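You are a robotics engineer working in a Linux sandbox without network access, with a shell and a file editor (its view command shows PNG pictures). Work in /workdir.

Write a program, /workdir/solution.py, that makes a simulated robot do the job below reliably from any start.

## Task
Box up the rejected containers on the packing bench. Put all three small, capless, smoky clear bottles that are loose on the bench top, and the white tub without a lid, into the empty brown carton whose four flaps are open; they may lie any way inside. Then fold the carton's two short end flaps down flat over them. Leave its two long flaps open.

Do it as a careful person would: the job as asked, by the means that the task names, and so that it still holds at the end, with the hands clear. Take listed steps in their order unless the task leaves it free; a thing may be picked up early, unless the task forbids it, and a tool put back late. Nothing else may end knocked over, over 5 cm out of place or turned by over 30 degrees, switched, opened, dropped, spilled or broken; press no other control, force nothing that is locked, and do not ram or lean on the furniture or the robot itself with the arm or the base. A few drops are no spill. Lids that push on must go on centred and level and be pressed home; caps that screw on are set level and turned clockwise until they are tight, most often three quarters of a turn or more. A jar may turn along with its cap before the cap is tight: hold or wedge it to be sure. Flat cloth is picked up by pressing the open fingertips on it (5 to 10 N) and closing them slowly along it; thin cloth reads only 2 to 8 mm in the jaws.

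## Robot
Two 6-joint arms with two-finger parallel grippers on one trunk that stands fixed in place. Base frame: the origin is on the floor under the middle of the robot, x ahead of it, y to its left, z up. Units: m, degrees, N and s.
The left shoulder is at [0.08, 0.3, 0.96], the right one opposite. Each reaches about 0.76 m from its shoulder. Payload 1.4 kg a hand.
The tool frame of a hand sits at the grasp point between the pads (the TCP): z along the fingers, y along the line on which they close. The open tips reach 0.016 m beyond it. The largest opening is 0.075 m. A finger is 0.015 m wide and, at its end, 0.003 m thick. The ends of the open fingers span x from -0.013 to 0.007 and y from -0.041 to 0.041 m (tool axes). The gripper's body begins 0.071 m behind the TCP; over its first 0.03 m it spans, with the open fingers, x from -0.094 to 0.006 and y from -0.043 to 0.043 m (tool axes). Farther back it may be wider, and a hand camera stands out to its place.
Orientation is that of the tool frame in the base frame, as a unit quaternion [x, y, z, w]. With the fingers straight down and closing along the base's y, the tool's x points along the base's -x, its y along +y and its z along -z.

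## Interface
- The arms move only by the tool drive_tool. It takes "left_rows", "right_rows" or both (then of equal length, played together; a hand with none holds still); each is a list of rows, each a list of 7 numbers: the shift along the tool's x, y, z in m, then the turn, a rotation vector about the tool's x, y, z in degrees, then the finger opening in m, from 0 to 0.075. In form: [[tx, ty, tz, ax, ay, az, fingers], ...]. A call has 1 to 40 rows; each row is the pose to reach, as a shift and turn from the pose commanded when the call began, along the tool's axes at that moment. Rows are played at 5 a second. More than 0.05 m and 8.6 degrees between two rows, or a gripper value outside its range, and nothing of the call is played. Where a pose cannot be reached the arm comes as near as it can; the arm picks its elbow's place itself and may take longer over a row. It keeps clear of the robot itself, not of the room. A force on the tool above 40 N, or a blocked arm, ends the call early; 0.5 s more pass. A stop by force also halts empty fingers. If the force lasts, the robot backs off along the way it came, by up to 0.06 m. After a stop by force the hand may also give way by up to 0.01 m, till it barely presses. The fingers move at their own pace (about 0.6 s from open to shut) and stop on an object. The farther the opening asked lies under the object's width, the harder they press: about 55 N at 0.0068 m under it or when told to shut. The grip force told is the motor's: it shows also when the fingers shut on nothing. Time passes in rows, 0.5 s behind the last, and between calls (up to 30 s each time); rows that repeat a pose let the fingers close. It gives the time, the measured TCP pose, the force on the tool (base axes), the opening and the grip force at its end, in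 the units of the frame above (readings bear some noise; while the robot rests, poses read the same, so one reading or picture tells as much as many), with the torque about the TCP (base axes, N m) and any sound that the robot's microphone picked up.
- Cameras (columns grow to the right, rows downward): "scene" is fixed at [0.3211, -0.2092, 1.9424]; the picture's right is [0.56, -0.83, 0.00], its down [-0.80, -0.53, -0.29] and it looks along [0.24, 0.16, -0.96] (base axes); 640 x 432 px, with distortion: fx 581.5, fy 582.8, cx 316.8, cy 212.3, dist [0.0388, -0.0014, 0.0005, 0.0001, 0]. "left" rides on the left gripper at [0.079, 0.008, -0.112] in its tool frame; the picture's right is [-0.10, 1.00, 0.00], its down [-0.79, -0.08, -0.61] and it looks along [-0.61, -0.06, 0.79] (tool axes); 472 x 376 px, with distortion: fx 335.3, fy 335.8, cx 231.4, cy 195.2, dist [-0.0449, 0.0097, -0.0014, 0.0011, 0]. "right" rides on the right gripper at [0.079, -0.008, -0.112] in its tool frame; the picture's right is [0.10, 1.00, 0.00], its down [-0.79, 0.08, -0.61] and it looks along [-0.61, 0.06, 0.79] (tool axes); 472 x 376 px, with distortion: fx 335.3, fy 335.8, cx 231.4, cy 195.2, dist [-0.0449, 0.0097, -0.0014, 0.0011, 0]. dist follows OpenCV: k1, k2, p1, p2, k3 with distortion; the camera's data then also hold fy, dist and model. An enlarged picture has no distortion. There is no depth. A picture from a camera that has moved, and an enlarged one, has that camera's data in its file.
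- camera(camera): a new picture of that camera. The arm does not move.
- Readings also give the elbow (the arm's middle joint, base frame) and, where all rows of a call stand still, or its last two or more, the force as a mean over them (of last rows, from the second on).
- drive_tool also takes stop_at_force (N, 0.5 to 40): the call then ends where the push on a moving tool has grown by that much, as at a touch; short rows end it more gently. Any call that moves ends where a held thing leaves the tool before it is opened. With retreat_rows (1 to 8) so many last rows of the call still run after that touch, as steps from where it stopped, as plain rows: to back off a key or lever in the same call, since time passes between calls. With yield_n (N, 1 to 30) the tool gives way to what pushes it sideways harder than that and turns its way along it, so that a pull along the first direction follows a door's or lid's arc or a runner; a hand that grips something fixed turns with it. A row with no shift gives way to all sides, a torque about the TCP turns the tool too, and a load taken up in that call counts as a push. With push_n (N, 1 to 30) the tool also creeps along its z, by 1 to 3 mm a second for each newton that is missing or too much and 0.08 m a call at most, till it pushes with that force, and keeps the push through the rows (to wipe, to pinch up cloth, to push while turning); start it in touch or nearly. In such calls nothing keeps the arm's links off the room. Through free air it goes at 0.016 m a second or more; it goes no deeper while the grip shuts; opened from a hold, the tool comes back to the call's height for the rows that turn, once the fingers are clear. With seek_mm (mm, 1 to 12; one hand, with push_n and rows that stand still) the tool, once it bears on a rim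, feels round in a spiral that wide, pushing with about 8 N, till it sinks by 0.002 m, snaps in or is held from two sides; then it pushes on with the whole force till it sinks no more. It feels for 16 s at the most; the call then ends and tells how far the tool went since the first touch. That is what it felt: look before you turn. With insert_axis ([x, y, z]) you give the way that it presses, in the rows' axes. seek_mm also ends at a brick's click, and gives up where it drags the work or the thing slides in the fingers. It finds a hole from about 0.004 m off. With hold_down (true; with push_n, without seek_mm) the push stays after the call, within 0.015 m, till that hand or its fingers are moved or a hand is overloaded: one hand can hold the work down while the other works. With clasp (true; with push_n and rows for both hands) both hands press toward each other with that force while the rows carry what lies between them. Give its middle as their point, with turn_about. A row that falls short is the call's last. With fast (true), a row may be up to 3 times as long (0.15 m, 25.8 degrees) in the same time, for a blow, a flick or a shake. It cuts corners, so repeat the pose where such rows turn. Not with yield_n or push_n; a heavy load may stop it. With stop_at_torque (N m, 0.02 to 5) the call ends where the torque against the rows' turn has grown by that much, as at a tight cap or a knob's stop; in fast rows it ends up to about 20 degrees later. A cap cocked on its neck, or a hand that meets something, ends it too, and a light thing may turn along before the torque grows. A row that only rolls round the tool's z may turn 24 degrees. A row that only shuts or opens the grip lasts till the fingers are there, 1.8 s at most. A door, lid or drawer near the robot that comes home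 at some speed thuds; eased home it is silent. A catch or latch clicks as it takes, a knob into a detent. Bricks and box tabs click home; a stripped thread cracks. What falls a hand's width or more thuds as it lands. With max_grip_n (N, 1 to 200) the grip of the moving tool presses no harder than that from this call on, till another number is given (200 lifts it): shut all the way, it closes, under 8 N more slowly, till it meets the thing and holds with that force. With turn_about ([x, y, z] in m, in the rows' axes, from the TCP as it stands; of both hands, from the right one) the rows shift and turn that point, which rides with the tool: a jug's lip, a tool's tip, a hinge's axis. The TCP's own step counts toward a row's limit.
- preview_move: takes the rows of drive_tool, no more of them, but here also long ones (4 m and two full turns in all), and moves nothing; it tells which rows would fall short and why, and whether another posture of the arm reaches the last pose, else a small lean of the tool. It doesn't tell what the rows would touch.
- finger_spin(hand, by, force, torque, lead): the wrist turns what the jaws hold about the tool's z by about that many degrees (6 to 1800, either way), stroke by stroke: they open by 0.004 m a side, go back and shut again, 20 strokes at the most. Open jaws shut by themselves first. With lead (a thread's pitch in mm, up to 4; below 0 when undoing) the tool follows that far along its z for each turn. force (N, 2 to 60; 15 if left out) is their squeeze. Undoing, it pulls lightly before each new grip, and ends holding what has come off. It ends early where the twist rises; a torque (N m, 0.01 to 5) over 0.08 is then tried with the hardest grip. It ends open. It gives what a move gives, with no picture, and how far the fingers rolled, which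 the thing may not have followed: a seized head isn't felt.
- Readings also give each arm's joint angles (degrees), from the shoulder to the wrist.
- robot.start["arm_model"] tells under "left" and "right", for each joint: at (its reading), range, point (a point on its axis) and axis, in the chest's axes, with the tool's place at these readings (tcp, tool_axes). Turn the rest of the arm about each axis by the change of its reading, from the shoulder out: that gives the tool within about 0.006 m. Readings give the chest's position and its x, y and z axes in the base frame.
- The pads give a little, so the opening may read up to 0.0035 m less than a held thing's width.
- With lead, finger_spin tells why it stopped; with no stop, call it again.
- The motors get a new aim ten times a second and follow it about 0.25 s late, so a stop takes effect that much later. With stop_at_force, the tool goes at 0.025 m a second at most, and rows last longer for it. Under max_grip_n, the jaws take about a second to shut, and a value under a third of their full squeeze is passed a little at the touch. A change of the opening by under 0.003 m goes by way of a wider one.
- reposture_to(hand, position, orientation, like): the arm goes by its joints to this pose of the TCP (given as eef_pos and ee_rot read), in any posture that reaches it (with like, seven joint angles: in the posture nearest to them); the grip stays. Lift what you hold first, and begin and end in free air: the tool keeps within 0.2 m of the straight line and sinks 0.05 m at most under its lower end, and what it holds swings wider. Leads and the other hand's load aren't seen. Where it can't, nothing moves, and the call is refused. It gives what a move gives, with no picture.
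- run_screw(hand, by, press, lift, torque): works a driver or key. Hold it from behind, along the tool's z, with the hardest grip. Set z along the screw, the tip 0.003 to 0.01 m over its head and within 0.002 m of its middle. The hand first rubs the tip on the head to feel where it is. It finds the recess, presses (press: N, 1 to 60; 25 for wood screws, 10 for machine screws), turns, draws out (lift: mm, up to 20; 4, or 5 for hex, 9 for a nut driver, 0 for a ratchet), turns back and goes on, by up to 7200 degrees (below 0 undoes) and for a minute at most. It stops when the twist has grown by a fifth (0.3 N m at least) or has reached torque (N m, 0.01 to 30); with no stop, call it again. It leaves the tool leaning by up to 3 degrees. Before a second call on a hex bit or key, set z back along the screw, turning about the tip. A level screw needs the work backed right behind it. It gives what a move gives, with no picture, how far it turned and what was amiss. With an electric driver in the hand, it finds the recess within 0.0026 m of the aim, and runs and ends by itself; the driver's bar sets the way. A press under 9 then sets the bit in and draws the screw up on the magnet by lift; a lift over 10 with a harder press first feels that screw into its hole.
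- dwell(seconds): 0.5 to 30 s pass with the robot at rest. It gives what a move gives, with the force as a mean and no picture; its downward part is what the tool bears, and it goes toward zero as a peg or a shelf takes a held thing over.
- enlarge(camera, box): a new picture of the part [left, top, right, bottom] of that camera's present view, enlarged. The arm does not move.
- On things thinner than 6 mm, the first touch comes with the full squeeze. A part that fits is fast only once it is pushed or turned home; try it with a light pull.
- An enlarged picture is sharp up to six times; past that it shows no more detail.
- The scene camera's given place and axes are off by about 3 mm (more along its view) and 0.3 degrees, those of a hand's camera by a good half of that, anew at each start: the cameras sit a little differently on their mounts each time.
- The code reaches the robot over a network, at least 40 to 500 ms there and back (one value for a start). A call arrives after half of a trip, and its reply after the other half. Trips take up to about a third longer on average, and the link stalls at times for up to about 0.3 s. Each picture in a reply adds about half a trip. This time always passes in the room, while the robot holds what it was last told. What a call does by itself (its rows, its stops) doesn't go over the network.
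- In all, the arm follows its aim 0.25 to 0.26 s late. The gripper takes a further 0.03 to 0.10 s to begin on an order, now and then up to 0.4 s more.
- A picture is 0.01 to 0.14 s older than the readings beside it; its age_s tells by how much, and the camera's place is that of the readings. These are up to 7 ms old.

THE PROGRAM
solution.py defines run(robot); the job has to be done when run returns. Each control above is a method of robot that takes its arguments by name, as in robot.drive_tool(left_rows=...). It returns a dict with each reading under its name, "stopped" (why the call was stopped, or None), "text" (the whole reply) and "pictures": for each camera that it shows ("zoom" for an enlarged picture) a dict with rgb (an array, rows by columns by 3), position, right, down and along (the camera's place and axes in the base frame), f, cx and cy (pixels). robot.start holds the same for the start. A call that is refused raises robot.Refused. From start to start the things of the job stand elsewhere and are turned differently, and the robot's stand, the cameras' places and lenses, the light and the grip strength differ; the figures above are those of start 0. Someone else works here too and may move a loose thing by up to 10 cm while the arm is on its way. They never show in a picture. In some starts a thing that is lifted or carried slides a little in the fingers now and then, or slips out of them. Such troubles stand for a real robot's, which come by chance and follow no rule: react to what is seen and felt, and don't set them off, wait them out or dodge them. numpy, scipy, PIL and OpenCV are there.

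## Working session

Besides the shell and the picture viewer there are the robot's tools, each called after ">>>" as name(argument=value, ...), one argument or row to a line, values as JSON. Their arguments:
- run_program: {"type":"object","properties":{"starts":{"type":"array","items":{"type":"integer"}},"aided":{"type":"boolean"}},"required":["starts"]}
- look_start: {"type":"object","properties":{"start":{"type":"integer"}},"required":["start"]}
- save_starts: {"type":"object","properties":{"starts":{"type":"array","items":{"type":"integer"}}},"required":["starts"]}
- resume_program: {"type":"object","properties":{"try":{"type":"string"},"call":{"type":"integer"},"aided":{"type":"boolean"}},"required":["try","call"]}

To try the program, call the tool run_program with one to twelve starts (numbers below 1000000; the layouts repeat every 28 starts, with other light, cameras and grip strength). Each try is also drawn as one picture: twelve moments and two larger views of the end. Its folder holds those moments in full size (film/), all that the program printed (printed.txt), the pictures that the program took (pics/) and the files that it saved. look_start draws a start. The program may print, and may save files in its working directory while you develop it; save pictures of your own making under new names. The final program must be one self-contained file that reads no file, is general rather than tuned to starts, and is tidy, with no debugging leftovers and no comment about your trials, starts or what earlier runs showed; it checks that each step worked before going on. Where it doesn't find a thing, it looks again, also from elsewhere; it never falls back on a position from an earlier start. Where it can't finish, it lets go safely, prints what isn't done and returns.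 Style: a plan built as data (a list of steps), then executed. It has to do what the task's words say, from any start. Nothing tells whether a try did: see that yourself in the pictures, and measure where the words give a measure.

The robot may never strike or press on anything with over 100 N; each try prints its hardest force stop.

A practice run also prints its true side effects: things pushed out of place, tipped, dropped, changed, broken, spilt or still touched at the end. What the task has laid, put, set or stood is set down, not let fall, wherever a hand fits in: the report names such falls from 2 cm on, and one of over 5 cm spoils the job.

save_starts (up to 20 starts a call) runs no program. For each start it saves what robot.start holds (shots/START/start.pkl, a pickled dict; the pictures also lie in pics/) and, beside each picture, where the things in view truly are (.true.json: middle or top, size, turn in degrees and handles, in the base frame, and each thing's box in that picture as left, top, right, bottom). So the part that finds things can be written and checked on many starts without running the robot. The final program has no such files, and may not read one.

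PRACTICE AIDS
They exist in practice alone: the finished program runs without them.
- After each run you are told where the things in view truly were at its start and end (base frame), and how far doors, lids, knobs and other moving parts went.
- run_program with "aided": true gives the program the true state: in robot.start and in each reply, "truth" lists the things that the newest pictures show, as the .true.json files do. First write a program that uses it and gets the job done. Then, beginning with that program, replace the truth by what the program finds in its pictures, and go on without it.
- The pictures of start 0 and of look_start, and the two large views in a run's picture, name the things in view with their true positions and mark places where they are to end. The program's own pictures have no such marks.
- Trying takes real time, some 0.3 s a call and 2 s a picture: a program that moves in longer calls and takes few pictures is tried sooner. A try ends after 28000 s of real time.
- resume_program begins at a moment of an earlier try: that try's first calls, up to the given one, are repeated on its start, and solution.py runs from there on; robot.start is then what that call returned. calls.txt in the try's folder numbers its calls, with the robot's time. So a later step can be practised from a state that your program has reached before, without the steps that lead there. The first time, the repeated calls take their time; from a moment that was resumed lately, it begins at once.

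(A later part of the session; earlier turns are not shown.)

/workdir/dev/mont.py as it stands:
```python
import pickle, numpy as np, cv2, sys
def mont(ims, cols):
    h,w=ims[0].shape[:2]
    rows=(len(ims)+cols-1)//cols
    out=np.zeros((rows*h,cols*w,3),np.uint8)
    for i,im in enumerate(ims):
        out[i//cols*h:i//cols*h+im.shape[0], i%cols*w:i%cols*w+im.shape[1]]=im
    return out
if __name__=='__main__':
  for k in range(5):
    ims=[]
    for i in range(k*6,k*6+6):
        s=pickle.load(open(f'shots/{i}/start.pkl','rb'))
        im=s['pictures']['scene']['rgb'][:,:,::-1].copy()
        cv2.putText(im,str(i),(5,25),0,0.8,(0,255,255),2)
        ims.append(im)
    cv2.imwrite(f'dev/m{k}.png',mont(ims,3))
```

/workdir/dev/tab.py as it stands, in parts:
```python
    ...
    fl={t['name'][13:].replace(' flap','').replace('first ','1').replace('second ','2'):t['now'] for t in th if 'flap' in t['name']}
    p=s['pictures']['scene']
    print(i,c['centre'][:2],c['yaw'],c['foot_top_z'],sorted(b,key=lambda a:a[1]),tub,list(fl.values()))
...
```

View /workdir/dev/m2.png

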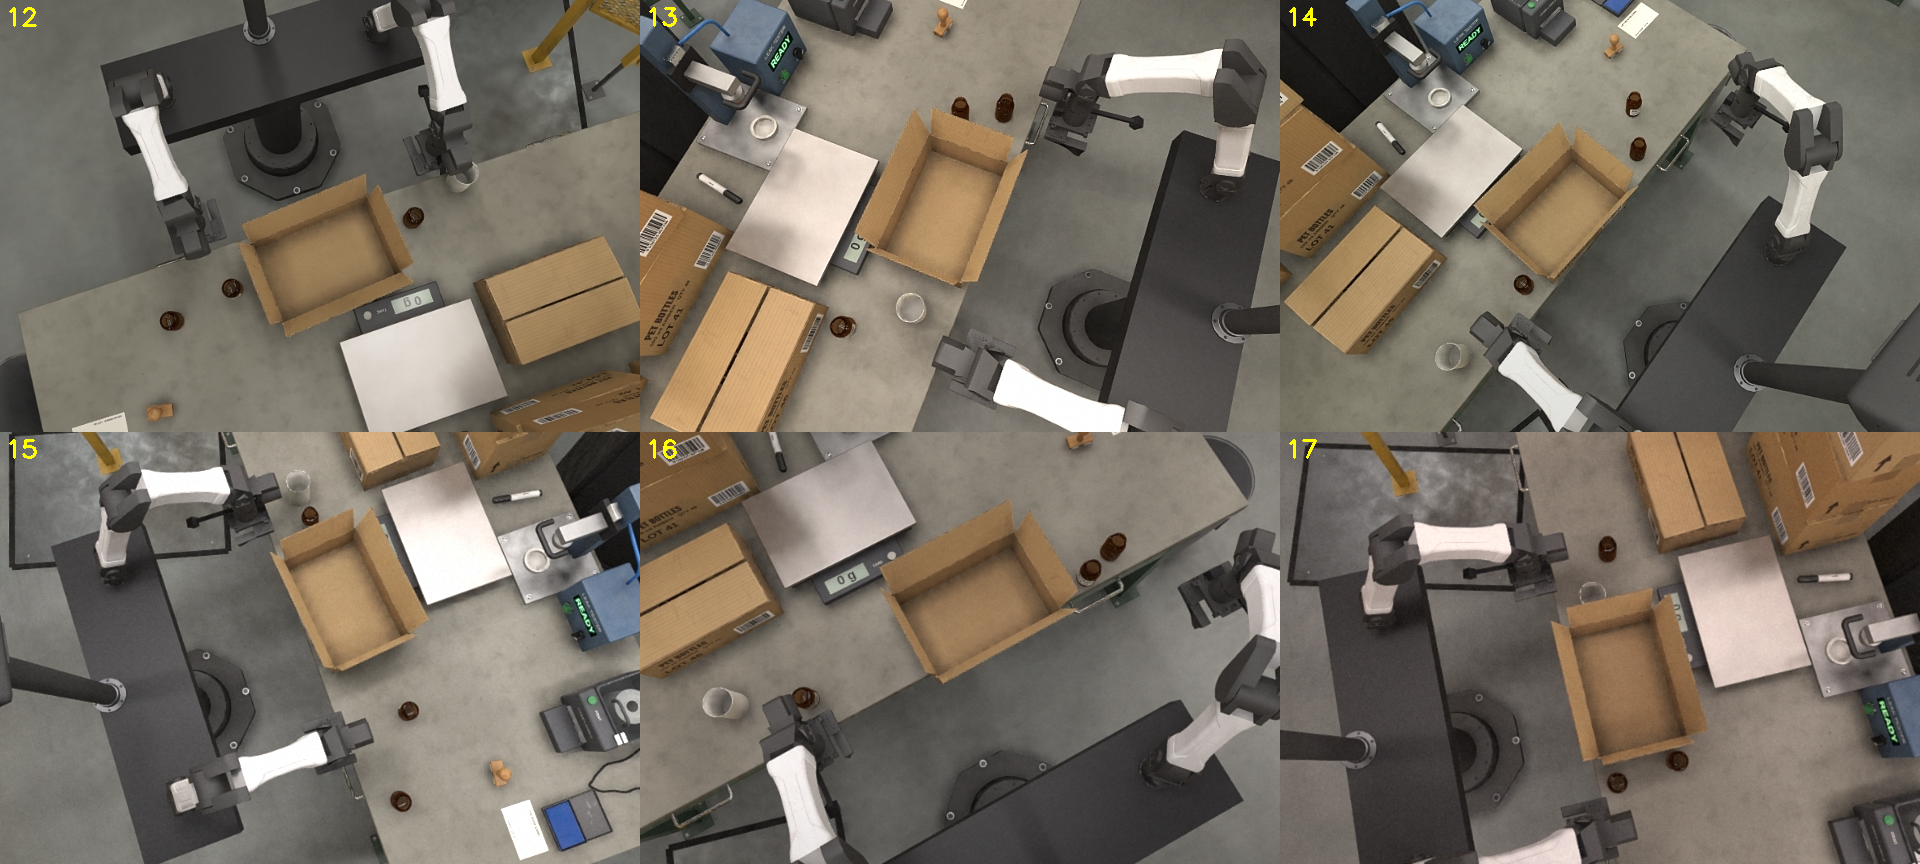

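View /workdir/dev/m3.png

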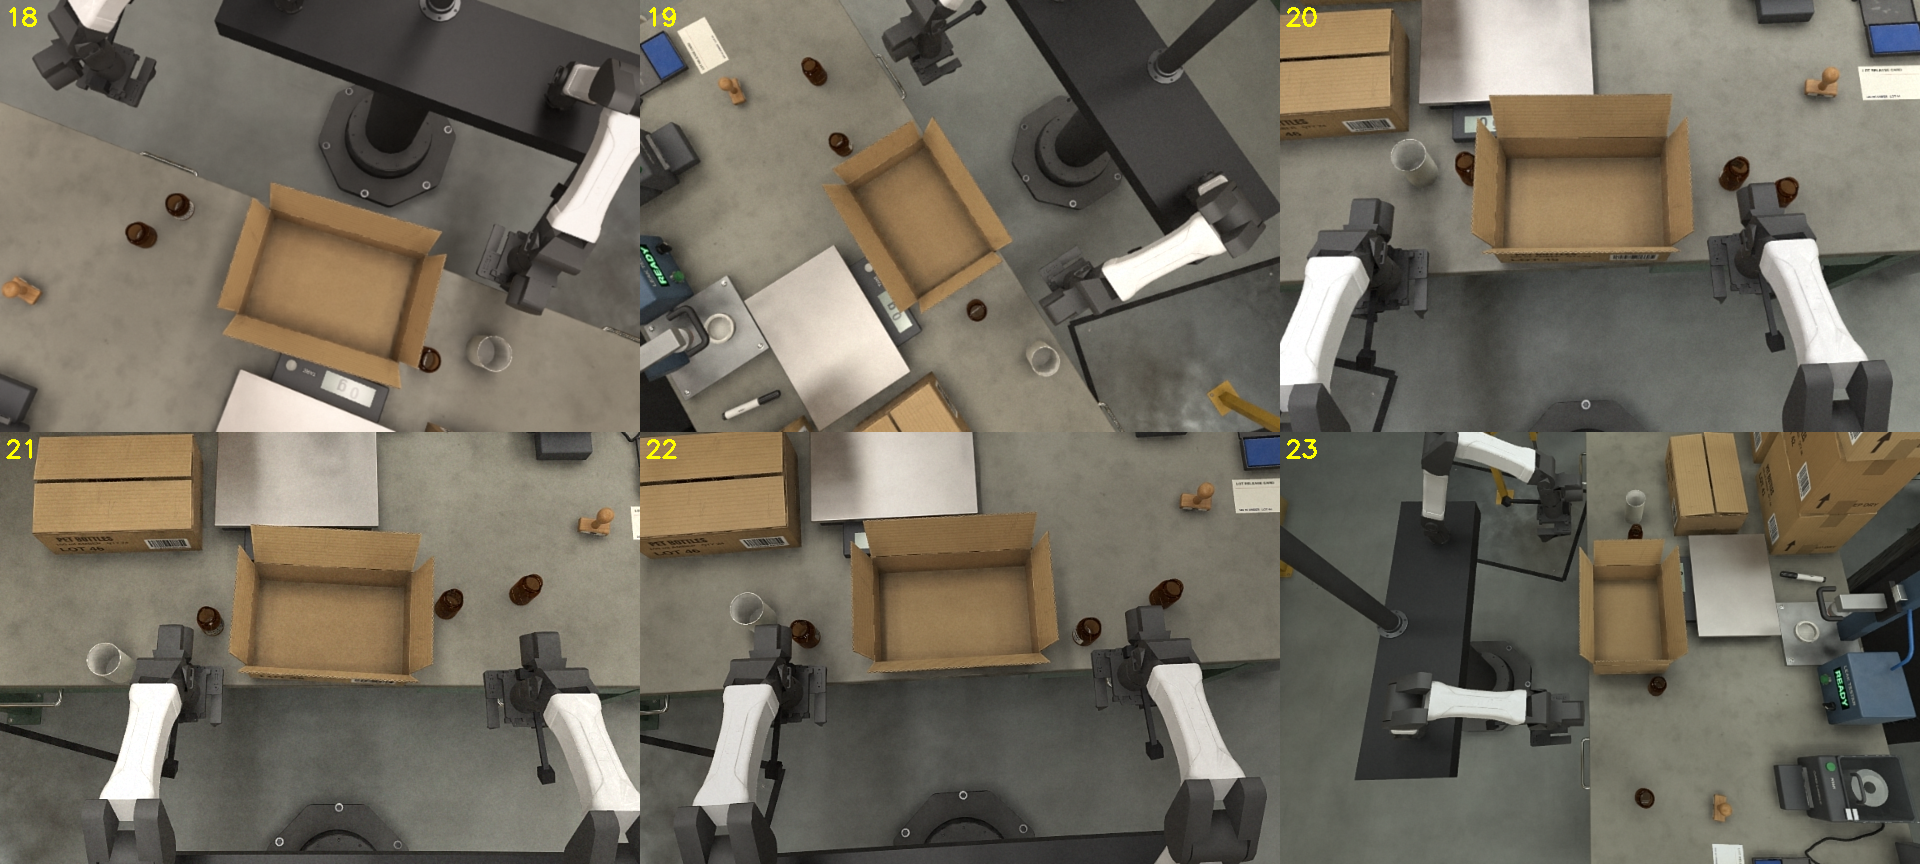

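```bash
cd /workdir; cat > dev/lib0.py <<'E'
import numpy as np, time, pickle
from scipy.spatial.transform import Rotation as Rot
import cv2

def unit(v):
    v=np.asarray(v,float); return v/np.linalg.norm(v)
def rotm(axis,deg):
    return Rot.from_rotvec(unit(axis)*np.radians(deg)).as_matrix()
def tool_rot(az,pitch,roll=0.0):
    """fingers pitched from straight down toward azimuth az, then rolled about tool z"""
    R0=np.diag([-1.,1.,-1.])
    return rotm([0,0,1],az)@rotm([0,1,0],-pitch)@R0@rotm([0,0,1],roll)

class Hand:
    def __init__(s,robot,side):
        s.robot=robot; s.side=side
        st=robot.start
        s.p=np.array(st[side+'_eef_pos']); s.R=Rot.from_quat(st[side+'_ee_rot']).as_matrix()
        s.open=0.075; s.last=st
    def meas(s):
        return np.array(s.last[s.side+'_eef_pos']), Rot.from_quat(s.last[s.side+'_ee_rot']).as_matrix()
    def rows(s,poses,step=0.04,turn=7.0):
        rows=[]; p0,R0,o0=s.p,s.R,s.open
        for (p,R,o) in poses:
            p=np.array(p,float)
            rv=Rot.from_matrix(R0.T@R).as_rotvec()
            n=max(1,int(np.ceil(max(np.linalg.norm(p-p0)/step,np.degrees(np.linalg.norm(rv))/turn))))
            for k in range(1,n+1):
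                rows.append((p0+(p-p0)*k/n, R0@Rot.from_rotvec(rv*k/n).as_matrix(), o))
            p0,R0,o0=p,R,o
        return rows
    def go(s,poses,step=0.04,turn=7.0,hold=0,**kw):
        rows=s.rows(poses,step,turn); rows+= [rows[-1]]*hold
        for i in range(0,len(rows),40):
            ch=rows[i:i+40]
            rr=[[*(s.R.T@(p-s.p)),*np.degrees(Rot.from_matrix(s.R.T@R).as_rotvec()),o] for p,R,o in ch]
            rr=[[float(x) for x in r] for r in rr]
            s.last=s.robot.drive_tool(**{s.side+'_rows':rr},**kw)
            s.p,s.R,s.open=ch[-1]
            if s.last['stopped']:
                print('STOPPED',s.last['stopped']); s.p,s.R=s.meas(); break
        return s.last
    def report(s,tag=''):
        p,R=s.meas()
        print(tag,s.side,'t',s.last['t'],'cmd',np.round(s.p,4),'err mm',np.round((p-s.p)*1e3,1),'rot err',np.round(np.degrees(Rot.from_matrix(R@s.R.T).as_rotvec()),1),'q',s.last[s.side+'_joint angles'],'F',s.last[s.side+'_contact_force'],'open',s.last[s.side+'_opening'],s.last[s.side+'_finger_force'])
def project(pic,P):
    P=np.asarray(P,float)-pic['position']
    x=P@pic['right'];y=P@pic['down'];z=P@pic['along']
    x=x/z;y=y/z
    if 'dist' in pic and pic['dist'] is not None:
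        k1,k2,p1,p2,k3=pic['dist']; r2=x*x+y*y; g=1+k1*r2+k2*r2**2+k3*r2**3
        x,y=x*g+2*p1*x*y+p2*(r2+2*x*x), y*g+p1*(r2+2*y*y)+2*p2*x*y
    return np.stack([pic['cx']+pic['f']*x,pic['cy']+pic.get('fy',pic['f'])*y],-1)
E
cat > dev/p1.py <<'E'
def run(robot):
    L=Hand(robot,'left'); Rr=Hand(robot,'right')
    sc=robot.start['pictures']['scene']
    log=[]
    def zoom(c,half=90):
        u,v=project(sc,c)
        r=robot.enlarge(camera='scene',box=[int(max(0,u-half*1.4)),int(max(0,v-half)),int(min(639,u+half*1.4)),int(min(431,v+half))])
        log.append(r); return r
    print(robot.start.keys())
    r=L.go([(L.p+[0,0,0.2],L.R,0.075)]); L.report(); print(r['text']); print(r.keys(), r['pictures'].keys())
    r=L.go([([0.55,0.15,1.15],tool_rot(0,90,0),0.075)],hold=3); L.report(); log.append(r)
    r=zoom(L.p-L.R[:,2]*0.1,115); print(r['text']); print({k:v for k,v in r['pictures']['zoom'].items() if k!='rgb'}, r['pictures']['zoom']['rgb'].shape)
    r=L.go([([0.55,0.15,1.15],tool_rot(0,90,90),0.075)],hold=3); L.report(); log.append(r)
    zoom(L.p-L.R[:,2]*0.1,115)
    r=L.go([([0.55,0.15,1.15],tool_rot(0,90,90),0.0)],hold=5); L.report(); log.append(r)
    r=L.go([([0.55,0.15,1.15],tool_rot(0,90,0),0.0)],hold=3); L.report(); log.append(r)
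    zoom(L.p-L.R[:,2]*0.1,115)
    r=L.go([([0.55,0.15,1.15],tool_rot(0,90,-90),0.075)],hold=3); L.report(); log.append(r)
    zoom(L.p-L.R[:,2]*0.1,115)
    try:
        r=robot.preview_move(left_rows=[[0,0,0.4,0,0,0,0.07]]); print(r['text'])
    except Exception as e: print(e)
    pickle.dump(log,open('log.pkl','wb'))
E
cat dev/lib0.py dev/p1.py > solution.py
```

```text
(no output)
```

>>> run_program(
  starts=[7],
  aided=true,
)

```text
start 7: the program ran to its end; ended at 19 s after 11 calls; force stops 0; side effects: carton was pushed out of place; carton side1 was changed; carton end1 is still touched; picture: runs/003_start7/film.png
truly, at the start (base frame, m): retained sample bottle middle [0.606, -0.218, 0.862], turned -85.0 degrees; bench carton middle [0.573, 0.04, 0.871], turned 84.0 degrees; retained sample bottle middle [0.596, 0.392, 0.862], turned 101.0 degrees; cracked bottle middle [0.503, -0.248, 0.862], turned -34.0 degrees; small tub middle [0.673, 0.508, 0.869], turned -66.0 degrees; bench carton first short flap middle [0.59, 0.201, 0.968], turned to 100.0 degrees (shut 0.0, open 115.0); bench carton second short flap middle [0.556, -0.123, 0.968], turned to 103.0 degrees (shut 0.0, open 115.0); bench carton first long flap middle [0.456, 0.052, 0.973], turned to 106.0 degrees (shut 0.0, open 115.0); tool drawer middle [0.624, -0.35, 0.695], slid to 0.0 (shut 0.0, open 0.36); bench carton second long flap middle [0.692, 0.027, 0.972], turned to 109.0 degrees (shut 0.0, open 115.0); scale tare button middle [0.764, 0.078, 0.852], slid to -0.0 (shut 0.0, open 0.005)
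truly, at the end (base frame, m): retained sample bottle middle [0.606, -0.218, 0.862], turned -85.0 degrees; bench carton middle [0.584, -0.01, 0.871], turned 89.0 degrees; retained sample bottle middle [0.596, 0.392, 0.862], turned 101.0 degrees; cracked bottle middle [0.503, -0.248, 0.862], turned -34.0 degrees; small tub middle [0.673, 0.508, 0.869], turned -66.0 degrees; bench carton first short flap middle [0.586, 0.151, 0.968], turned to 99.1 degrees (shut 0.0, open 115.0); bench carton second short flap middle [0.582, -0.175, 0.968], turned to 103.0 degrees (shut 0.0, open 115.0); bench carton first long flap middle [0.485, -0.009, 0.975], turned to 85.5 degrees (shut 0.0, open 115.0); bench carton second long flap middle [0.704, -0.012, 0.972], turned to 109.0 degrees (shut 0.0, open 115.0); tool drawer middle [0.624, -0.35, 0.695], slid to 0.0 (shut 0.0, open 0.36); parcel scale middle [0.89, 0.16, 0.847], turned 90.0 degrees; packed carton second short flap middle [0.874, 0.416, 0.92], turned to -0.0 degrees (shut 0.0, open 115.0)
truly, parts that move: bench carton first short flap turns from 0 (shut) to 115 (open) degrees: 100 at the start, 99.1 to 100 on the way, 99.1 at the end; bench carton second short flap turns from 0 (shut) to 115 (open) degrees: 103 at the start, 103 to 103 on the way, 103 at the end; bench carton first long flap turns from 0 (shut) to 115 (open) degrees: 106 at the start, 85.5 to 106 on the way, 85.5 at the end; tool drawer slides from 0 (shut) to 360 (open) mm: 0 at the start, 0 to 0 on the way, 0 at the end; bench carton second long flap turns from 0 (shut) to 115 (open) degrees: 109 at the start, 109 to 109 on the way, 109 at the end; scale tare button slides from 0 (shut) to 5 (open) mm: -0 at the start, -0 to -0 on the way, -0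 at the end; packed carton second short flap turns from 0 (shut) to 115 (open) degrees: -0 at the start, -0 to -0 on the way, -0 at the end
force: 0.0
left_joint angles: [0.1, 24.9, 0.0, 66.7, 87.8, 90.5, -0.3]
left_elbow: [0.1911, 0.3, 1.1989]
left hand out of reach, approached as far as the arm can: row 4 (row 4: joint 4 at its end (1 is at the shoulder); short by 0.037 m and 0.0 degrees)
right_eef_pos: [0.3992, -0.3006, 0.8855]
right_ee_rot: [-0.003, 1.0, -0.003, 0.005]
right_contact_force: [0.1, 0.7, 0.4]
right_moment: [-0.03, 0.01, 0.02]
right_opening: 0.075
right_finger_force: 0.0
right_joint angles: [0.1, 26.6, 0.0, 93.2, 59.6, 90.4, -0.2]
right_elbow: [0.1979, -0.3, 1.196]
left joints allow a turn about the tool's z of: [120.0, -120.0]
chest position: [-0.0003, -0.0, 0.9598]
chest axes: [[1.0, 0.0, 0.0], [0.0, 1.0, 0.0], [0.0, 0.0, 1.0]]
dict_keys(['stopped', 'text', 't', 'left_eef_pos', 'left_ee_rot', 'left_contact_force', 'left_moment', 'left_opening', 'left_finger_force', 'left_joint angles', 'left_elbow', 'left hand out of reach, approached as far as the arm can', 'right_eef_pos', 'right_ee_rot', 'right_contact_force', 'right_moment', 'right_opening', 'right_finger_force', 'right_joint angles', 'right_elbow', "left joints allow a turn about the tool's z of", 'chest position', 'chest axes', 'truth', 'pictures']) dict_keys([])
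 left t 5.1 cmd [0.55 0.15 1.15] err mm [ -1.1  -0.2 -72. ] rot err [-0.5 -0.5 -0.3] q [24.8, 6.6, 0.0, 121.1, -38.3, 114.5, 0.3] F [0.7, 0.6, 2.2] open 0.075 0.1
1.90 times; it has an f, cx and cy of its own
{'position': array([0.4119, 0.1123, 1.9809]), 'right': array([ 0.0096, -1.    ,  0.    ]), 'down': array([-0.9964, -0.0096, -0.0848]), 'along': array([ 8.480e-02,  8.000e-04, -9.964e-01]), 'f': 1105.0, 'cx': 370.4, 'cy': 176.6, 'age_s': 0.112} (435, 640, 3)
 left t 8.9 cmd [0.55 0.15 1.15] err mm [  0.6   1.4 -70.7] rot err [-0.6 -0.5 -0.1] q [30.7, 15.6, 0.0, 121.0, -47.2, 120.6, -89.7] F [-0.2, 0.7, 1.3] open 0.075 0.1
 left t 11.1 cmd [0.55 0.15 1.15] err mm [  0.5   1.3 -70.8] rot err [-0.6 -0.5 -0.1] q [30.7, 15.6, 0.0, 121.0, -47.2, 120.6, -89.7] F [0.7, -0.4, 1.5] open 0.0 43.1
 left t 14.9 cmd [0.55 0.15 1.15] err mm [  1.2  -2.2 -78.8] rot err [ 0.7 -0.   0.4] q [25.4, 8.0, 0.0, 120.7, -38.7, 115.8, -0.7] F [2.6, -1.6, 0.8] open 0.0 43.4
 left t 18.7 cmd [0.55 0.15 1.15] err mm [ -0.5   1.5 -63.6] rot err [ 0.1 -1.8  0.5] q [18.2, 8.2, 0.0, 129.9, -50.1, 108.6, 89.4] F [-0.2, 0.5, 2.8] open 0.0745 0.0
left hand would fall short: row 1 (row 1: the arm is stretched; short by 0.136 m and 0.0 degrees; no clear posture reaches the last pose from here)
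```

```bash
cd /workdir; ls -R runs/003_start7; cat runs/003_start7/calls.txt | cut -c1-300; head -30 runs/003_start7/printed.txt; python - <<'E'
import cv2,glob,sys
sys.path.insert(0,'dev')
from mont import mont
ims=[cv2.imread(f) for f in sorted(glob.glob('runs/003_start7/pics/*zoom*.png'))]
ims=[cv2.convertScaleAbs(cv2.resize(i,(960,652)),alpha=1.7) for i in ims]
cv2.imwrite('dev/v.png',mont(ims,2))
E
```

```text
runs/003_start7:
calls.txt
film
film.png
log.pkl
pics
printed.txt
solution.py

runs/003_start7/film:
00_0s.png
01_0s.png
02_5s.png
03_5s.png
04_5s.png
05_11s.png
06_11s.png
07_19s.png
08_19s.png
09_19s.png
10_19s.png
11_19s.png

runs/003_start7/pics:
000_left.json
000_left.png
000_right.json
000_right.png
000_scene.json
000_scene.png
004_zoom.json
004_zoom.png
006_zoom.json
006_zoom.png
010_zoom.json
010_zoom.png
013_zoom.json
013_zoom.png
1 1.4 s drive_tool
2 5.1 s drive_tool
3 5.2 s enlarge
4 8.9 s drive_tool
5 9.0 s enlarge
6 11.1 s drive_tool
7 14.9 s drive_tool
8 14.9 s enlarge
9 18.7 s drive_tool
10 18.8 s enlarge
11 18.8 s preview_move
dict_keys(['stopped', 'text', 't', 'left_eef_pos', 'left_ee_rot', 'left_contact_force', 'left_moment', 'left_opening', 'left_finger_force', 'left_joint angles', 'left_elbow', 'right_eef_pos', 'right_ee_rot', 'right_contact_force', 'right_moment', 'right_opening', 'right_finger_force', 'right_joint angles', 'right_elbow', 'chest position', 'chest axes', 'truth', 'pictures', 'arm_model'])
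 left t 1.4 cmd [0.3982 0.3017 1.0867] err mm [ -1.8  -0.9 -75. ] rot err [-0.  -0.2 -0.1] q [0.1, 24.9, 0.0, 66.7, 87.8, 90.5, -0.3] F [-1.7, 0.8, -1.1] open 0.075 0.0
t: 1.4
left_eef_pos: [0.3964, 0.3008, 1.0117]
left_ee_rot: [0.004, 1.0, 0.004, 0.005]
left_contact_force: [-1.7, 0.8, -1.1]
left_moment: [-0.03, -0.01, -0.03]
left_opening: 0.075
left_finger_force: 0.0
left_joint angles: [0.1, 24.9, 0.0, 66.7, 87.8, 90.5, -0.3]
left_elbow: [0.1911, 0.3, 1.1989]
left hand out of reach, approached as far as the arm can: row 4 (row 4: joint 4 at its end (1 is at the shoulder); short by 0.037 m and 0.0 degrees)
right_eef_pos: [0.3992, -0.3006, 0.8855]
right_ee_rot: [-0.003, 1.0, -0.003, 0.005]
right_contact_force: [0.1, 0.7, 0.4]
right_moment: [-0.03, 0.01, 0.02]
right_opening: 0.075
right_finger_force: 0.0
right_joint angles: [0.1, 26.6, 0.0, 93.2, 59.6, 90.4, -0.2]
right_elbow: [0.1979, -0.3, 1.196]
left joints allow a turn about the tool's z of: [120.0, -120.0]
chest position: [-0.0003, -0.0, 0.9598]
chest axes: [[1.0, 0.0, 0.0], [0.0, 1.0, 0.0], [0.0, 0.0, 1.0]]
dict_keys(['stopped', 'text', 't', 'left_eef_pos', 'left_ee_rot', 'left_contact_force', 'left_moment', 'left_opening', 'left_finger_force', 'left_joint angles', 'left_elbow', 'left hand out of reach, approached as far as the arm can', 'right_eef_pos', 'right_ee_rot', 'right_contact_force', 'right_moment', 'right_opening', 'right_finger_force', 'right_joint angles', 'right_elbow', "left joints allow a turn about the tool's z of", 'chest position', 'chest axes', 'truth', 'pictures']) dict_keys([])
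 left t 5.1 cmd [0.55 0.15 1.15] err mm [ -1.1  -0.2 -72. ] rot err [-0.5 -0.5 -0.3] q [24.8, 6.6, 0.0, 121.1, -38.3, 114.5, 0.3] F [0.7, 0.6, 2.2] open 0.075 0.1
1.90 times; it has an f, cx and cy of its own
{'position': array([0.4119, 0.1123, 1.9809]), 'right': array([ 0.0096, -1.    ,  0.    ]), 'down': array([-0.9964, -0.0096, -0.0848]), 'along': array([ 8.480e-02,  8.000e-04, -9.964e-01]), 'f': 1105.0, 'cx': 370.4, 'cy': 176.6, 'age_s': 0.112} (435, 640, 3)
 left t 8.9 cmd [0.55 0.15 1.15] err mm [  0.6   1.4 -70.7] rot err [-0.6 -0.5 -0.1] q [30.7, 15.6, 0.0, 121.0, -47.2, 120.6, -89.7] F [-0.2, 0.7, 1.3] open 0.075 0.1
 left t 11.1 cmd [0.55 0.15 1.15] err mm [  0.5   1.3 -70.8] rot err [-0.6 -0.5 -0.1] q [30.7, 15.6, 0.0, 121.0, -47.2, 120.6, -89.7] F [0.7, -0.4, 1.5] open 0.0 43.1
 left t 14.9 cmd [0.55 0.15 1.15] err mm [  1.2  -2.2 -78.8] rot err [ 0.7 -0.   0.4] q [25.4, 8.0, 0.0, 120.7, -38.7, 115.8, -0.7] F [2.6, -1.6, 0.8] open 0.0 43.4
```

View /workdir/dev/v.png

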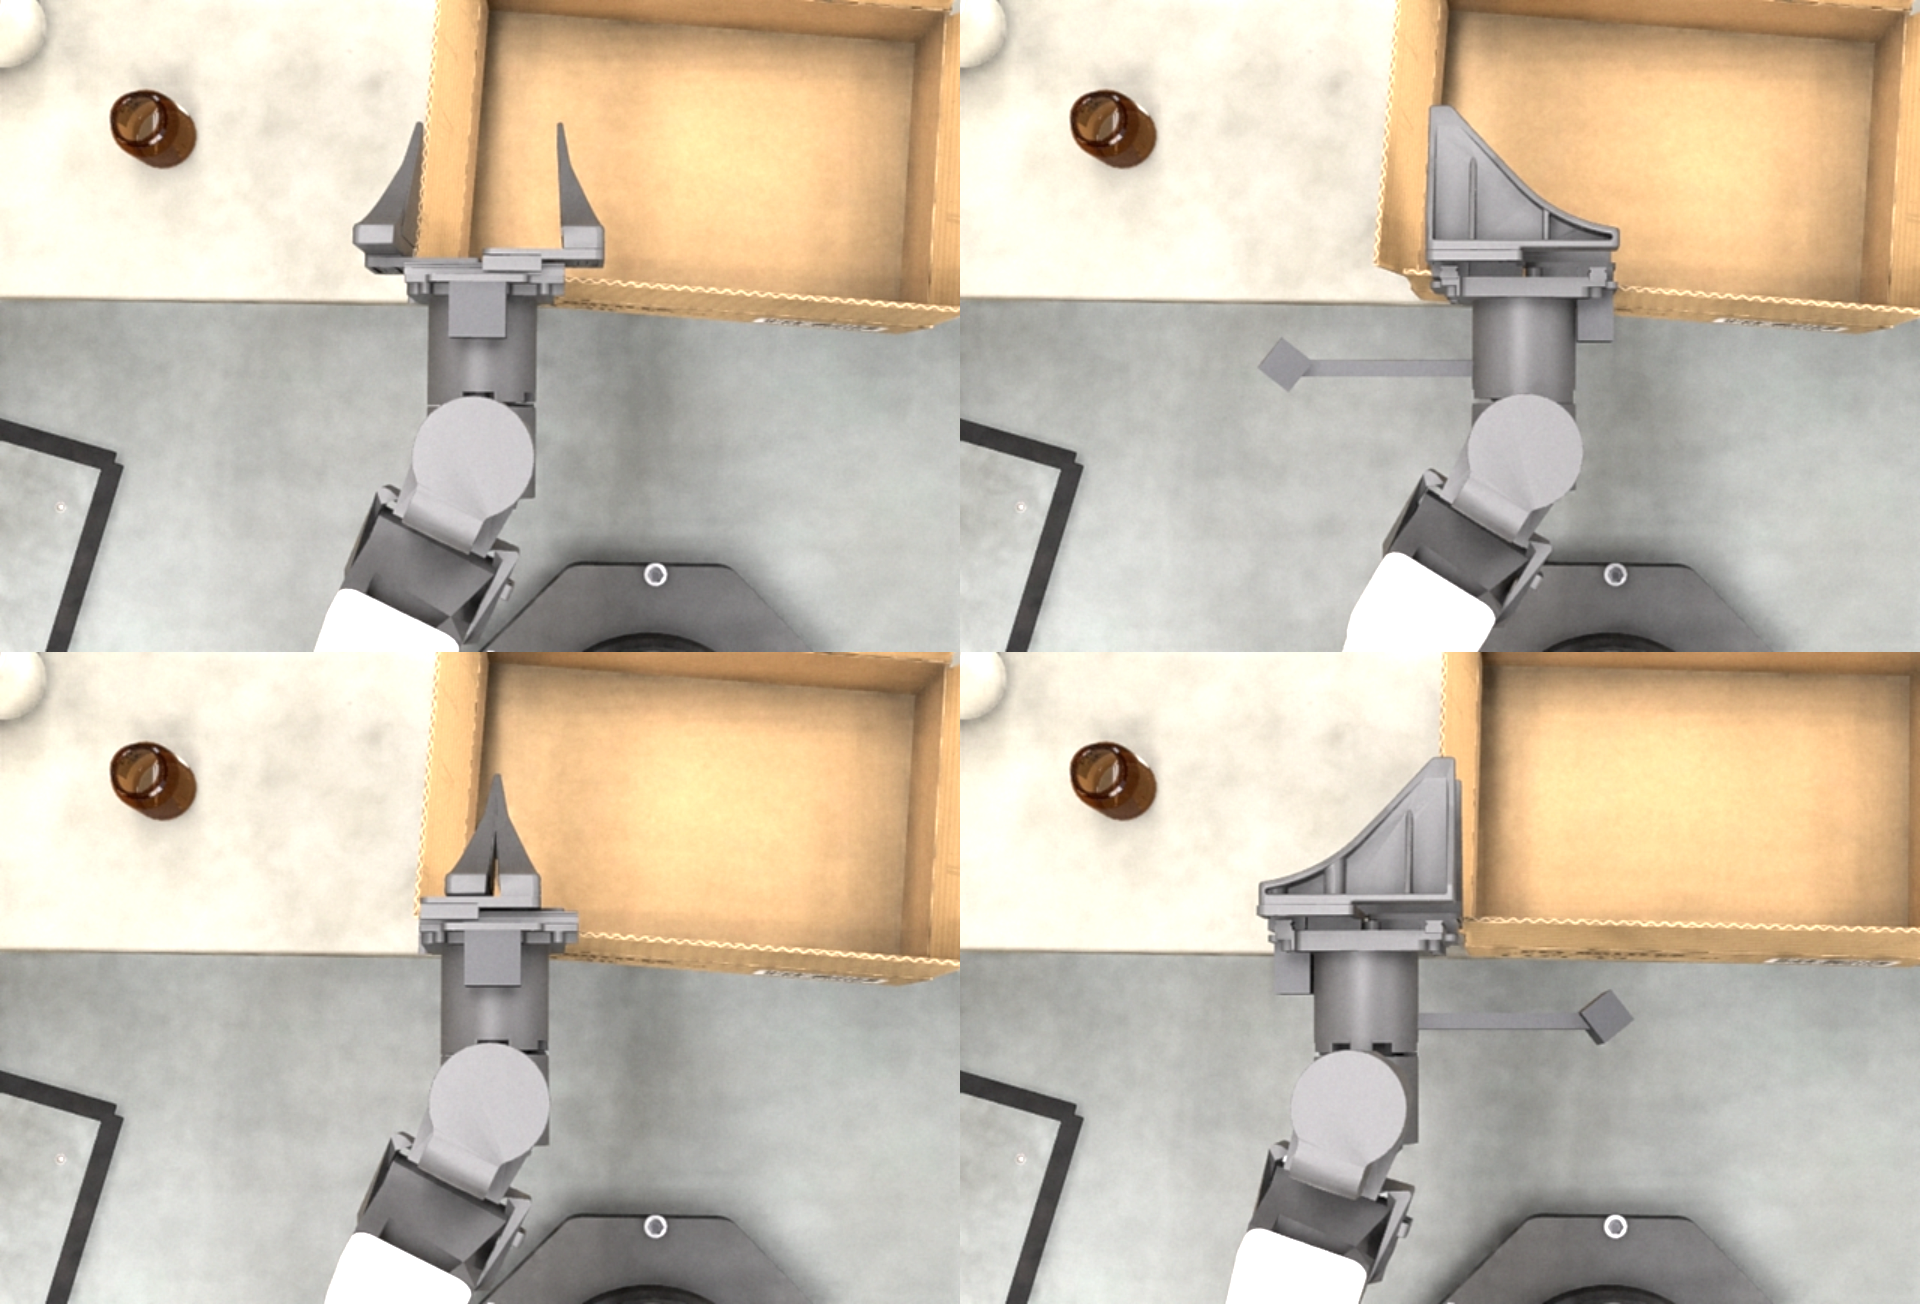

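View /workdir/runs/003_start7/film.png

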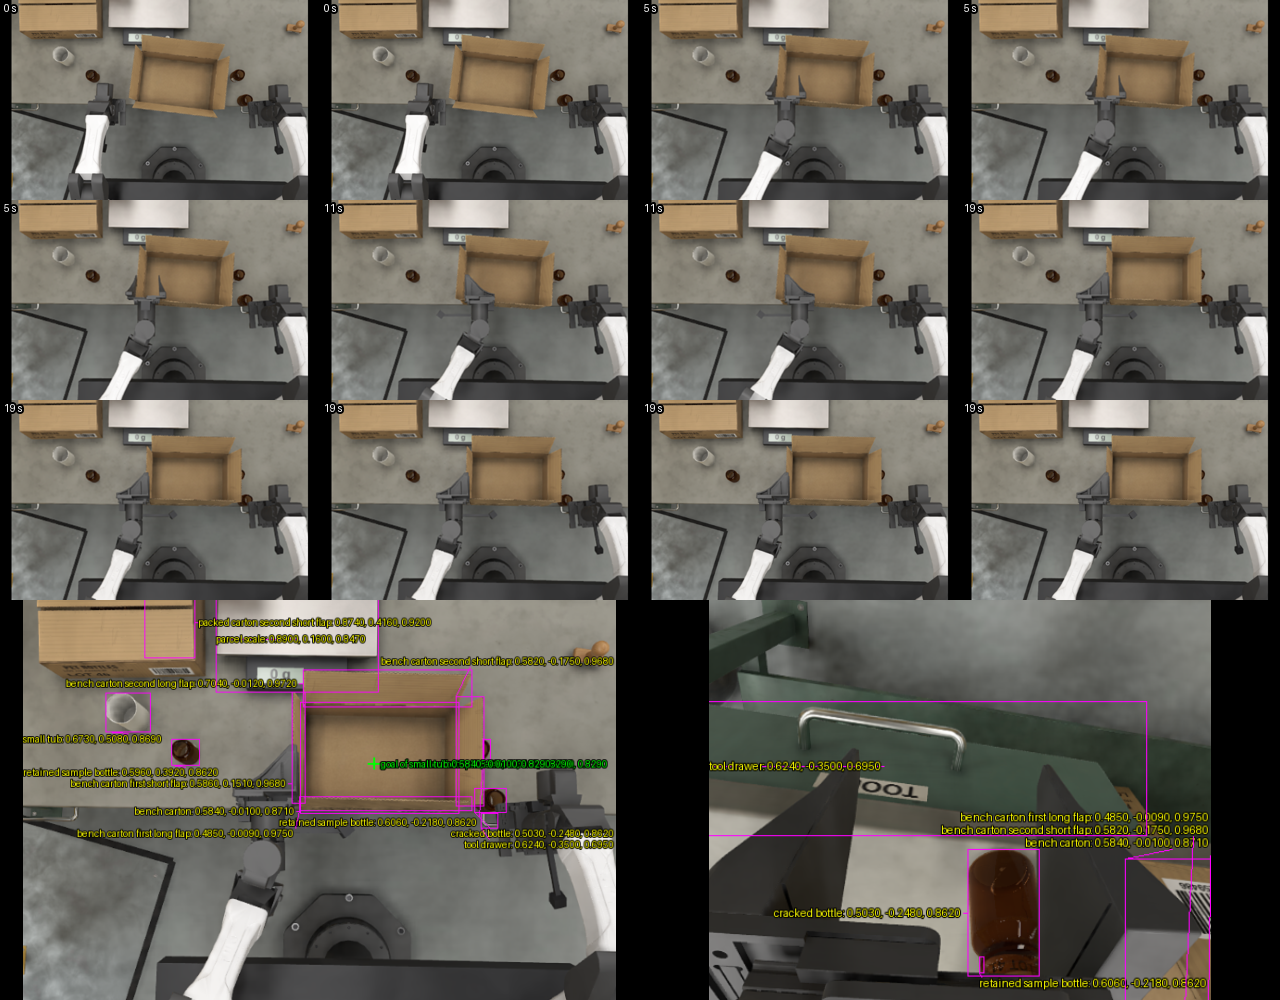

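```bash
cd /workdir; cat > dev/kin.py <<'E'
import numpy as np
from scipy.spatial.transform import Rotation as Rot
UP,FORE,BEND,L4,TZ,TX=0.264,0.2522,13.75,0.0739,0.1663,0.044
LO=np.array([-148,-88,14,-88,2,-118.]);HI=np.array([148,118,175,88,178,118.])
def Rz(d):
    a=np.radians(d);c,s=np.cos(a),np.sin(a);o=np.zeros_like(c)
    return np.stack([np.stack([c,-s,o],-1),np.stack([s,c,o],-1),np.stack([o,o,o+1],-1)],-2)
def Ry(d):
    a=np.radians(d);c,s=np.cos(a),np.sin(a);o=np.zeros_like(c)
    return np.stack([np.stack([c,o,s],-1),np.stack([o,o+1,o],-1),np.stack([-s,o,c],-1)],-2)
def tool_rot(az,pitch,roll=0.):
    return Rz(np.asarray(az,float))@Ry(-np.asarray(pitch,float))@np.diag([-1.,1,-1])@Rz(np.asarray(roll,float))
def ik(sg,p,R):
    """returns q (n,6), ok margin, joints"""
    x,z=R[...,0],R[...,2]
    W=p-TZ*z-TX*x
    base=np.array([0.06,0.3*sg,0.96])
    d=W-base
    az=np.arctan2(d[...,1],d[...,0])
    e=np.stack([np.cos(az),np.sin(az),0*az],-1); n=np.stack([-np.sin(az),np.cos(az),0*az],-1)
    zn=(z*n).sum(-1)
    a=z-zn[...,None]*n; a/=np.linalg.norm(a,axis=-1,keepdims=True)
    J4=W-L4*a; S=base+0.02*e
    h=((J4-S)*e).sum(-1); v=J4[...,2]-0.96
    D=np.hypot(h,v)
    cb=np.clip((D*D-UP*UP-FORE*FORE)/(2*UP*FORE),-1,1); b=np.arccos(cb)
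    q1=np.arctan2(h,v)-np.arctan2(FORE*np.sin(b),UP+FORE*cb)
    q2=np.degrees(b)+BEND
    pa=np.degrees(np.arctan2((a*e).sum(-1),a[...,2]))%360
    q3=pa-np.degrees(q1)-q2
    m=np.cross(n,a)   # tool x at zero roll
    roll=np.degrees(np.arctan2((np.cross(m,x)*z).sum(-1),(m*x).sum(-1)))
    q=np.stack([-sg*np.degrees(az),np.degrees(q1),q2,q3,90+sg*np.degrees(np.arcsin(zn)),-sg*roll],-1)
    E=S+UP*(np.sin(q1)[...,None]*e+np.cos(q1)[...,None]*[0,0,1])
    return q,UP+FORE-D,dict(S=S,E=E,J4=J4,W=W,m=m,a=a,n=n)
def line(a,b,n): return np.linspace(a,b,n)
def hand_pts(o,sg):
    P=[]
    prof=[(0.016,-0.008,0.003),(0.006,-0.014,0.005),(-0.005,-0.022,0.007),(-0.015,-0.030,0.010),(-0.025,-0.041,0.014),(-0.035,-0.054,0.019),(-0.046,-0.085,0.024),(-0.056,-0.094,0.024),(-0.068,-0.094,0.024)]
    for s in (-1,1):
        for z,xb,t in prof:
            for x in np.linspace(0.007,xb,int((0.007-xb)/0.018)+2):
                P.append((x,s*(o/2+t),z,0))
                if t>0.009 and (x==0.007 or x==xb): P.append((x,s*(o/2),z,0))
    for z in(-0.062,-0.085):
        for x in np.linspace(0.006,-0.094,7):
            for y in(-0.043,0.043):P.append((x,y,z,0))
        for y in np.linspace(-0.03,0.03,4):
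            for x in(0.006,-0.094):P.append((x,y,z,0))
    for z in np.linspace(-0.095,-0.175,7):P.append((-0.044,0,z,0.031))
    P.append((-0.082,0,-0.098,0.018))
    for x in np.linspace(-0.01,0.075,9):P.append((x,0.006*sg,-0.121,0.006))
    P.append((0.086,0.008*sg,-0.12,0.017))
    return np.array(P)
def body(sg,p,R,o,J):
    H=hand_pts(o,sg)
    P=[p[...,None,:]+H[:,:3]@np.swapaxes(R,-1,-2)]; r=[H[:,3]]
    def cap(a,b,n,rad):
        t=np.linspace(0,1,n)[:,None]; P.append(a[...,None,:]*(1-t)+b[...,None,:]*t); r.append(np.full(n,rad))
    cap(J['W']-0.03*J['m'],J['W']-0.06*J['m'],2,0.036)
    cap(J['W']-0.04*J['a'],J['J4'],3,0.045)
    cap(J['J4'],J['E'],9,0.04)
    return np.concatenate(P,-2),np.concatenate(r)
def boxd(P,c,R,h):
    q=np.abs((P-c)@R)-h
    return np.linalg.norm(np.maximum(q,0),axis=-1)+np.minimum(q.max(-1),0)
def carton_boxes(cx,cy,yaw,ang=(100,103,106,106)):
    Rc=Rz(np.float64(yaw)); c=np.array([cx,cy,0]); B=[]
    for (a,off,half,zp),an in zip([(90,0.153,0.103,0.92),(-90,0.153,0.103,0.92),(180,0.103,0.153,0.925),(0,0.103,0.153,0.925)],ang):
        R=Rc@Rz(np.float64(a))
        B.append((c+R@[off,0,0.871],R,np.array([0.002,half,0.051])))
        Rf=R@Ry(np.float64(an-90))
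        B.append((c+R@[off,0,zp]+Rf@[0,0,0.05],Rf,np.array([0.002,half,0.051])))
    return B
if __name__=='__main__':
    import pickle
    for r in pickle.load(open('runs/003_start7/log.pkl','rb')):
        if 'left_eef_pos' in r:
          for side,sg in(('left',1),('right',-1)):
            q,m,J=ik(sg,np.array(r[side+'_eef_pos']),Rot.from_quat(r[side+'_ee_rot']).as_matrix())
            print(np.round(q,1),r[side+'_joint angles'],np.round(J['E'],3),r[side+'_elbow'])
E
python dev/kin.py
cat > dev/s1.py <<'E'
import sys; sys.path.insert(0,'dev')
from kin import *
rng=np.random.default_rng(0)
def score(sg,B,p,R,o):
    q,m,J=ik(sg,p,R)
    ok=(m>0.006)&(q>LO+3).all(-1)&(q<HI-3).all(-1)
    out=np.full(len(p),-1.)
    if ok.any():
        P,r=body(sg,p[ok],R[ok],o,{k:v[ok] for k,v in J.items()})
        out[ok]=np.min([ (boxd(P,*b)-r).min(-1) for b in B],0)
    return out,q
for cx,cy,yaw in[(0.6,0,0),(0.65,0,0),(0.556,-0.133,0),(0.573,0.082,0),(0.639,0.041,-8)]:
  B=carton_boxes(cx,cy,yaw)
  for sg in(1,-1):
    for mode in('upright','free'):
      for z in (0.90,):
        n=30000
        X=np.c_[rng.uniform(-0.075,0.075,n),rng.uniform(-0.125,0.125,n),rng.uniform(-130,130,n),rng.uniform(0,65,n),rng.uniform(-180,180,n)*(mode=='free')]
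        for it in range(5):
            p=np.c_[cx+X[:,0],cy+X[:,1],np.full(len(X),z)]
            s,q=score(sg,B,p,tool_rot(X[:,2],X[:,3],X[:,4]),0.05)
            k=np.argsort(-s)[:30]; best=X[k[0]],s[k[0]],q[k[0]]
            X=np.r_[X[k],np.repeat(X[k],60,0)+rng.normal(size=(1800,5))*[0.01,0.01,5,3,5*(mode=='free')]*0.7**it]
            X[:,0]=X[:,0].clip(-.075,.075);X[:,1]=X[:,1].clip(-.125,.125)
        print((cx,cy,yaw),sg,mode,z,np.round(best[0],3),'clear %.3f'%best[1],np.round(best[2]))
E
time python dev/s1.py
```

```text
[ 24.8   6.6 121.  -38.2 114.5   0.3] [24.8, 6.6, 0.0, 121.1, -38.3, 114.5, 0.3] [0.106 0.279 1.222] [0.106, 0.279, 1.222]
[ 0.1 26.7 93.2 59.6 90.3 -0.2] [0.2, 26.6, 0.0, 93.2, 59.6, 90.4, -0.2] [ 0.198 -0.3    1.196] [0.1979, -0.3, 1.196]
[ 30.7  15.6 120.9 -47.1 120.6 -89.7] [30.7, 15.6, 0.0, 121.0, -47.2, 120.6, -89.7] [0.138 0.254 1.214] [0.1379, 0.2542, 1.2142]
[ 0.1 26.7 93.2 59.6 90.3 -0.2] [0.2, 26.6, 0.0, 93.2, 59.6, 90.4, -0.2] [ 0.198 -0.3    1.196] [0.1979, -0.3, 1.196]
[ 30.7  15.6 120.9 -47.1 120.6 -89.7] [30.7, 15.6, 0.0, 121.0, -47.2, 120.6, -89.7] [0.138 0.254 1.214] [0.1379, 0.2542, 1.2142]
[ 0.1 26.7 93.2 59.6 90.3 -0.2] [0.2, 26.6, 0.0, 93.2, 59.6, 90.4, -0.2] [ 0.198 -0.3    1.196] [0.1979, -0.3, 1.196]
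[ 25.4   8.  120.6 -38.7 115.8  -0.7] [25.4, 8.0, 0.0, 120.7, -38.7, 115.8, -0.7] [0.111 0.276 1.221] [0.1111, 0.2759, 1.2211]
[ 0.1 26.7 93.2 59.6 90.3 -0.2] [0.1, 26.6, 0.0, 93.2, 59.6, 90.4, -0.2] [ 0.198 -0.3    1.196] [0.1979, -0.3, 1.196]
[ 18.2   8.2 129.9 -50.  108.7  89.3] [18.2, 8.2, 0.0, 129.9, -50.1, 108.6, 89.4] [0.115 0.282 1.221] [0.1151, 0.2819, 1.2211]
[ 0.1 26.7 93.2 59.6 90.3 -0.2] [0.1, 26.6, 0.0, 93.2, 59.6, 90.4, -0.2] [ 0.198 -0.3    1.196] [0.1979, -0.3, 1.196]
(0.6, 0, 0) 1 upright 0.9 [-5.0000e-03 -3.7000e-02 -6.8199e+01  4.9514e+01  0.0000e+00] clear 0.031 [ 26.  63.  36.  39.  59. -30.]
(0.6, 0, 0) 1 free 0.9 [ 7.00000e-03  1.00000e-03 -2.64870e+01  2.51220e+01 -1.10943e+02] clear 0.040 [ 25.  64.  32.  59.  89. 109.]
(0.6, 0, 0) -1 upright 0.9 [-7.0000e-03  3.8000e-02  6.8718e+01  4.9709e+01  0.0000e+00] clear 0.031 [ 26.  63.  37.  39.  59. -31.]
(0.6, 0, 0) -1 free 0.9 [ 1.00000e-02 -7.00000e-03  2.03890e+01  2.46710e+01  1.08714e+02] clear 0.040 [ 25.  64.  32.  60.  92. 113.]
(0.65, 0, 0) 1 upright 0.9 [ 6.0000e-03 -1.0000e-03 -5.4454e+01  5.4486e+01 -0.0000e+00] clear 0.010 [ 22.  68.  31.  31.  64. -21.]
(0.65, 0, 0) 1 free 0.9 [-1.00000e-02  3.70000e-02 -1.15530e+01  2.82210e+01 -1.02927e+02] clear 0.015 [ 22.  65.  31.  56.  95. 112.]
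(0.65, 0, 0) -1 upright 0.9 [6.0000e-03 1.0000e-03 5.4628e+01 5.4841e+01 0.0000e+00] clear 0.010 [ 22.  68.  32.  30.  64. -20.]
(0.65, 0, 0) -1 free 0.9 [-9.00000e-03 -3.40000e-02  1.52610e+01  2.90330e+01  1.02476e+02] clear 0.015 [ 22.  65.  31.  55.  93. 108.]
(0.556, -0.133, 0) 1 upright 0.9 [-8.0000e-03 -2.2000e-02 -6.4397e+01  5.2638e+01  0.0000e+00] clear 0.019 [ 39.  66.  34.  30.  70. -16.]
(0.556, -0.133, 0) 1 free 0.9 [-4.00000e-03 -0.00000e+00 -4.30480e+01  3.23060e+01 -1.18212e+02] clear 0.024 [ 37.  66.  32.  50.  87. 113.]
(0.556, -0.133, 0) -1 upright 0.9 [6.0000e-03 5.3000e-02 7.8777e+01 3.3542e+01 0.0000e+00] clear 0.053 [ 19.  59.  37.  66.  61. -55.]
(0.556, -0.133, 0) -1 free 0.9 [ 8.0000e-03 -7.0000e-03 -1.5691e+01  7.6800e+00  7.3446e+01] clear 0.056 [ 14.  56.  40.  77.  94. 103.]
(0.573, 0.082, 0) 1 upright 0.9 [ 9.0000e-03 -5.5000e-02 -6.9710e+01  4.3484e+01  0.0000e+00] clear 0.050 [ 22.  56.  46.  45.  59. -39.]
(0.573, 0.082, 0) 1 free 0.9 [ 1.5000e-02  5.0000e-03  1.3735e+01  1.6655e+01 -7.6416e+01] clear 0.055 [ 21.  59.  36.  71.  99. 110.]
(0.573, 0.082, 0) -1 upright 0.9 [-1.1000e-02  3.2000e-02  6.8047e+01  5.0530e+01  0.0000e+00] clear 0.025 [ 35.  66.  33.  36.  65. -23.]
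(0.573, 0.082, 0) -1 free 0.9 [ 6.00000e-03 -5.00000e-03  3.09470e+01  2.92160e+01  1.10429e+02] clear 0.032 [ 33.  64.  33.  53.  91. 112.]
(0.639, 0.041, -8) 1 upright 0.9 [ 6.0000e-03 -1.5000e-02 -6.4566e+01  5.4634e+01  0.0000e+00] clear 0.017 [ 18.  67.  32.  37.  54. -31.]
(0.639, 0.041, -8) 1 free 0.9 [ 2.0000e-03  3.5000e-02  4.0500e-01  2.9389e+01 -7.6254e+01] clear 0.024 [ 20.  63.  32.  57. 100.  94.]
(0.639, 0.041, -8) -1 upright 0.9 [6.0000e-03 3.0000e-03 4.7110e+01 5.4388e+01 0.0000e+00] clear 0.012 [ 27.  68.  32.  28.  74. -12.]
(0.639, 0.041, -8) -1 free 0.9 [-4.00000e-03 -9.00000e-03  3.39980e+01  3.52270e+01  1.17208e+02] clear 0.016 [ 25.  67.  32.  46.  85. 110.]
real	0m20.347s
user	0m19.592s
sys	0m0.944s
```

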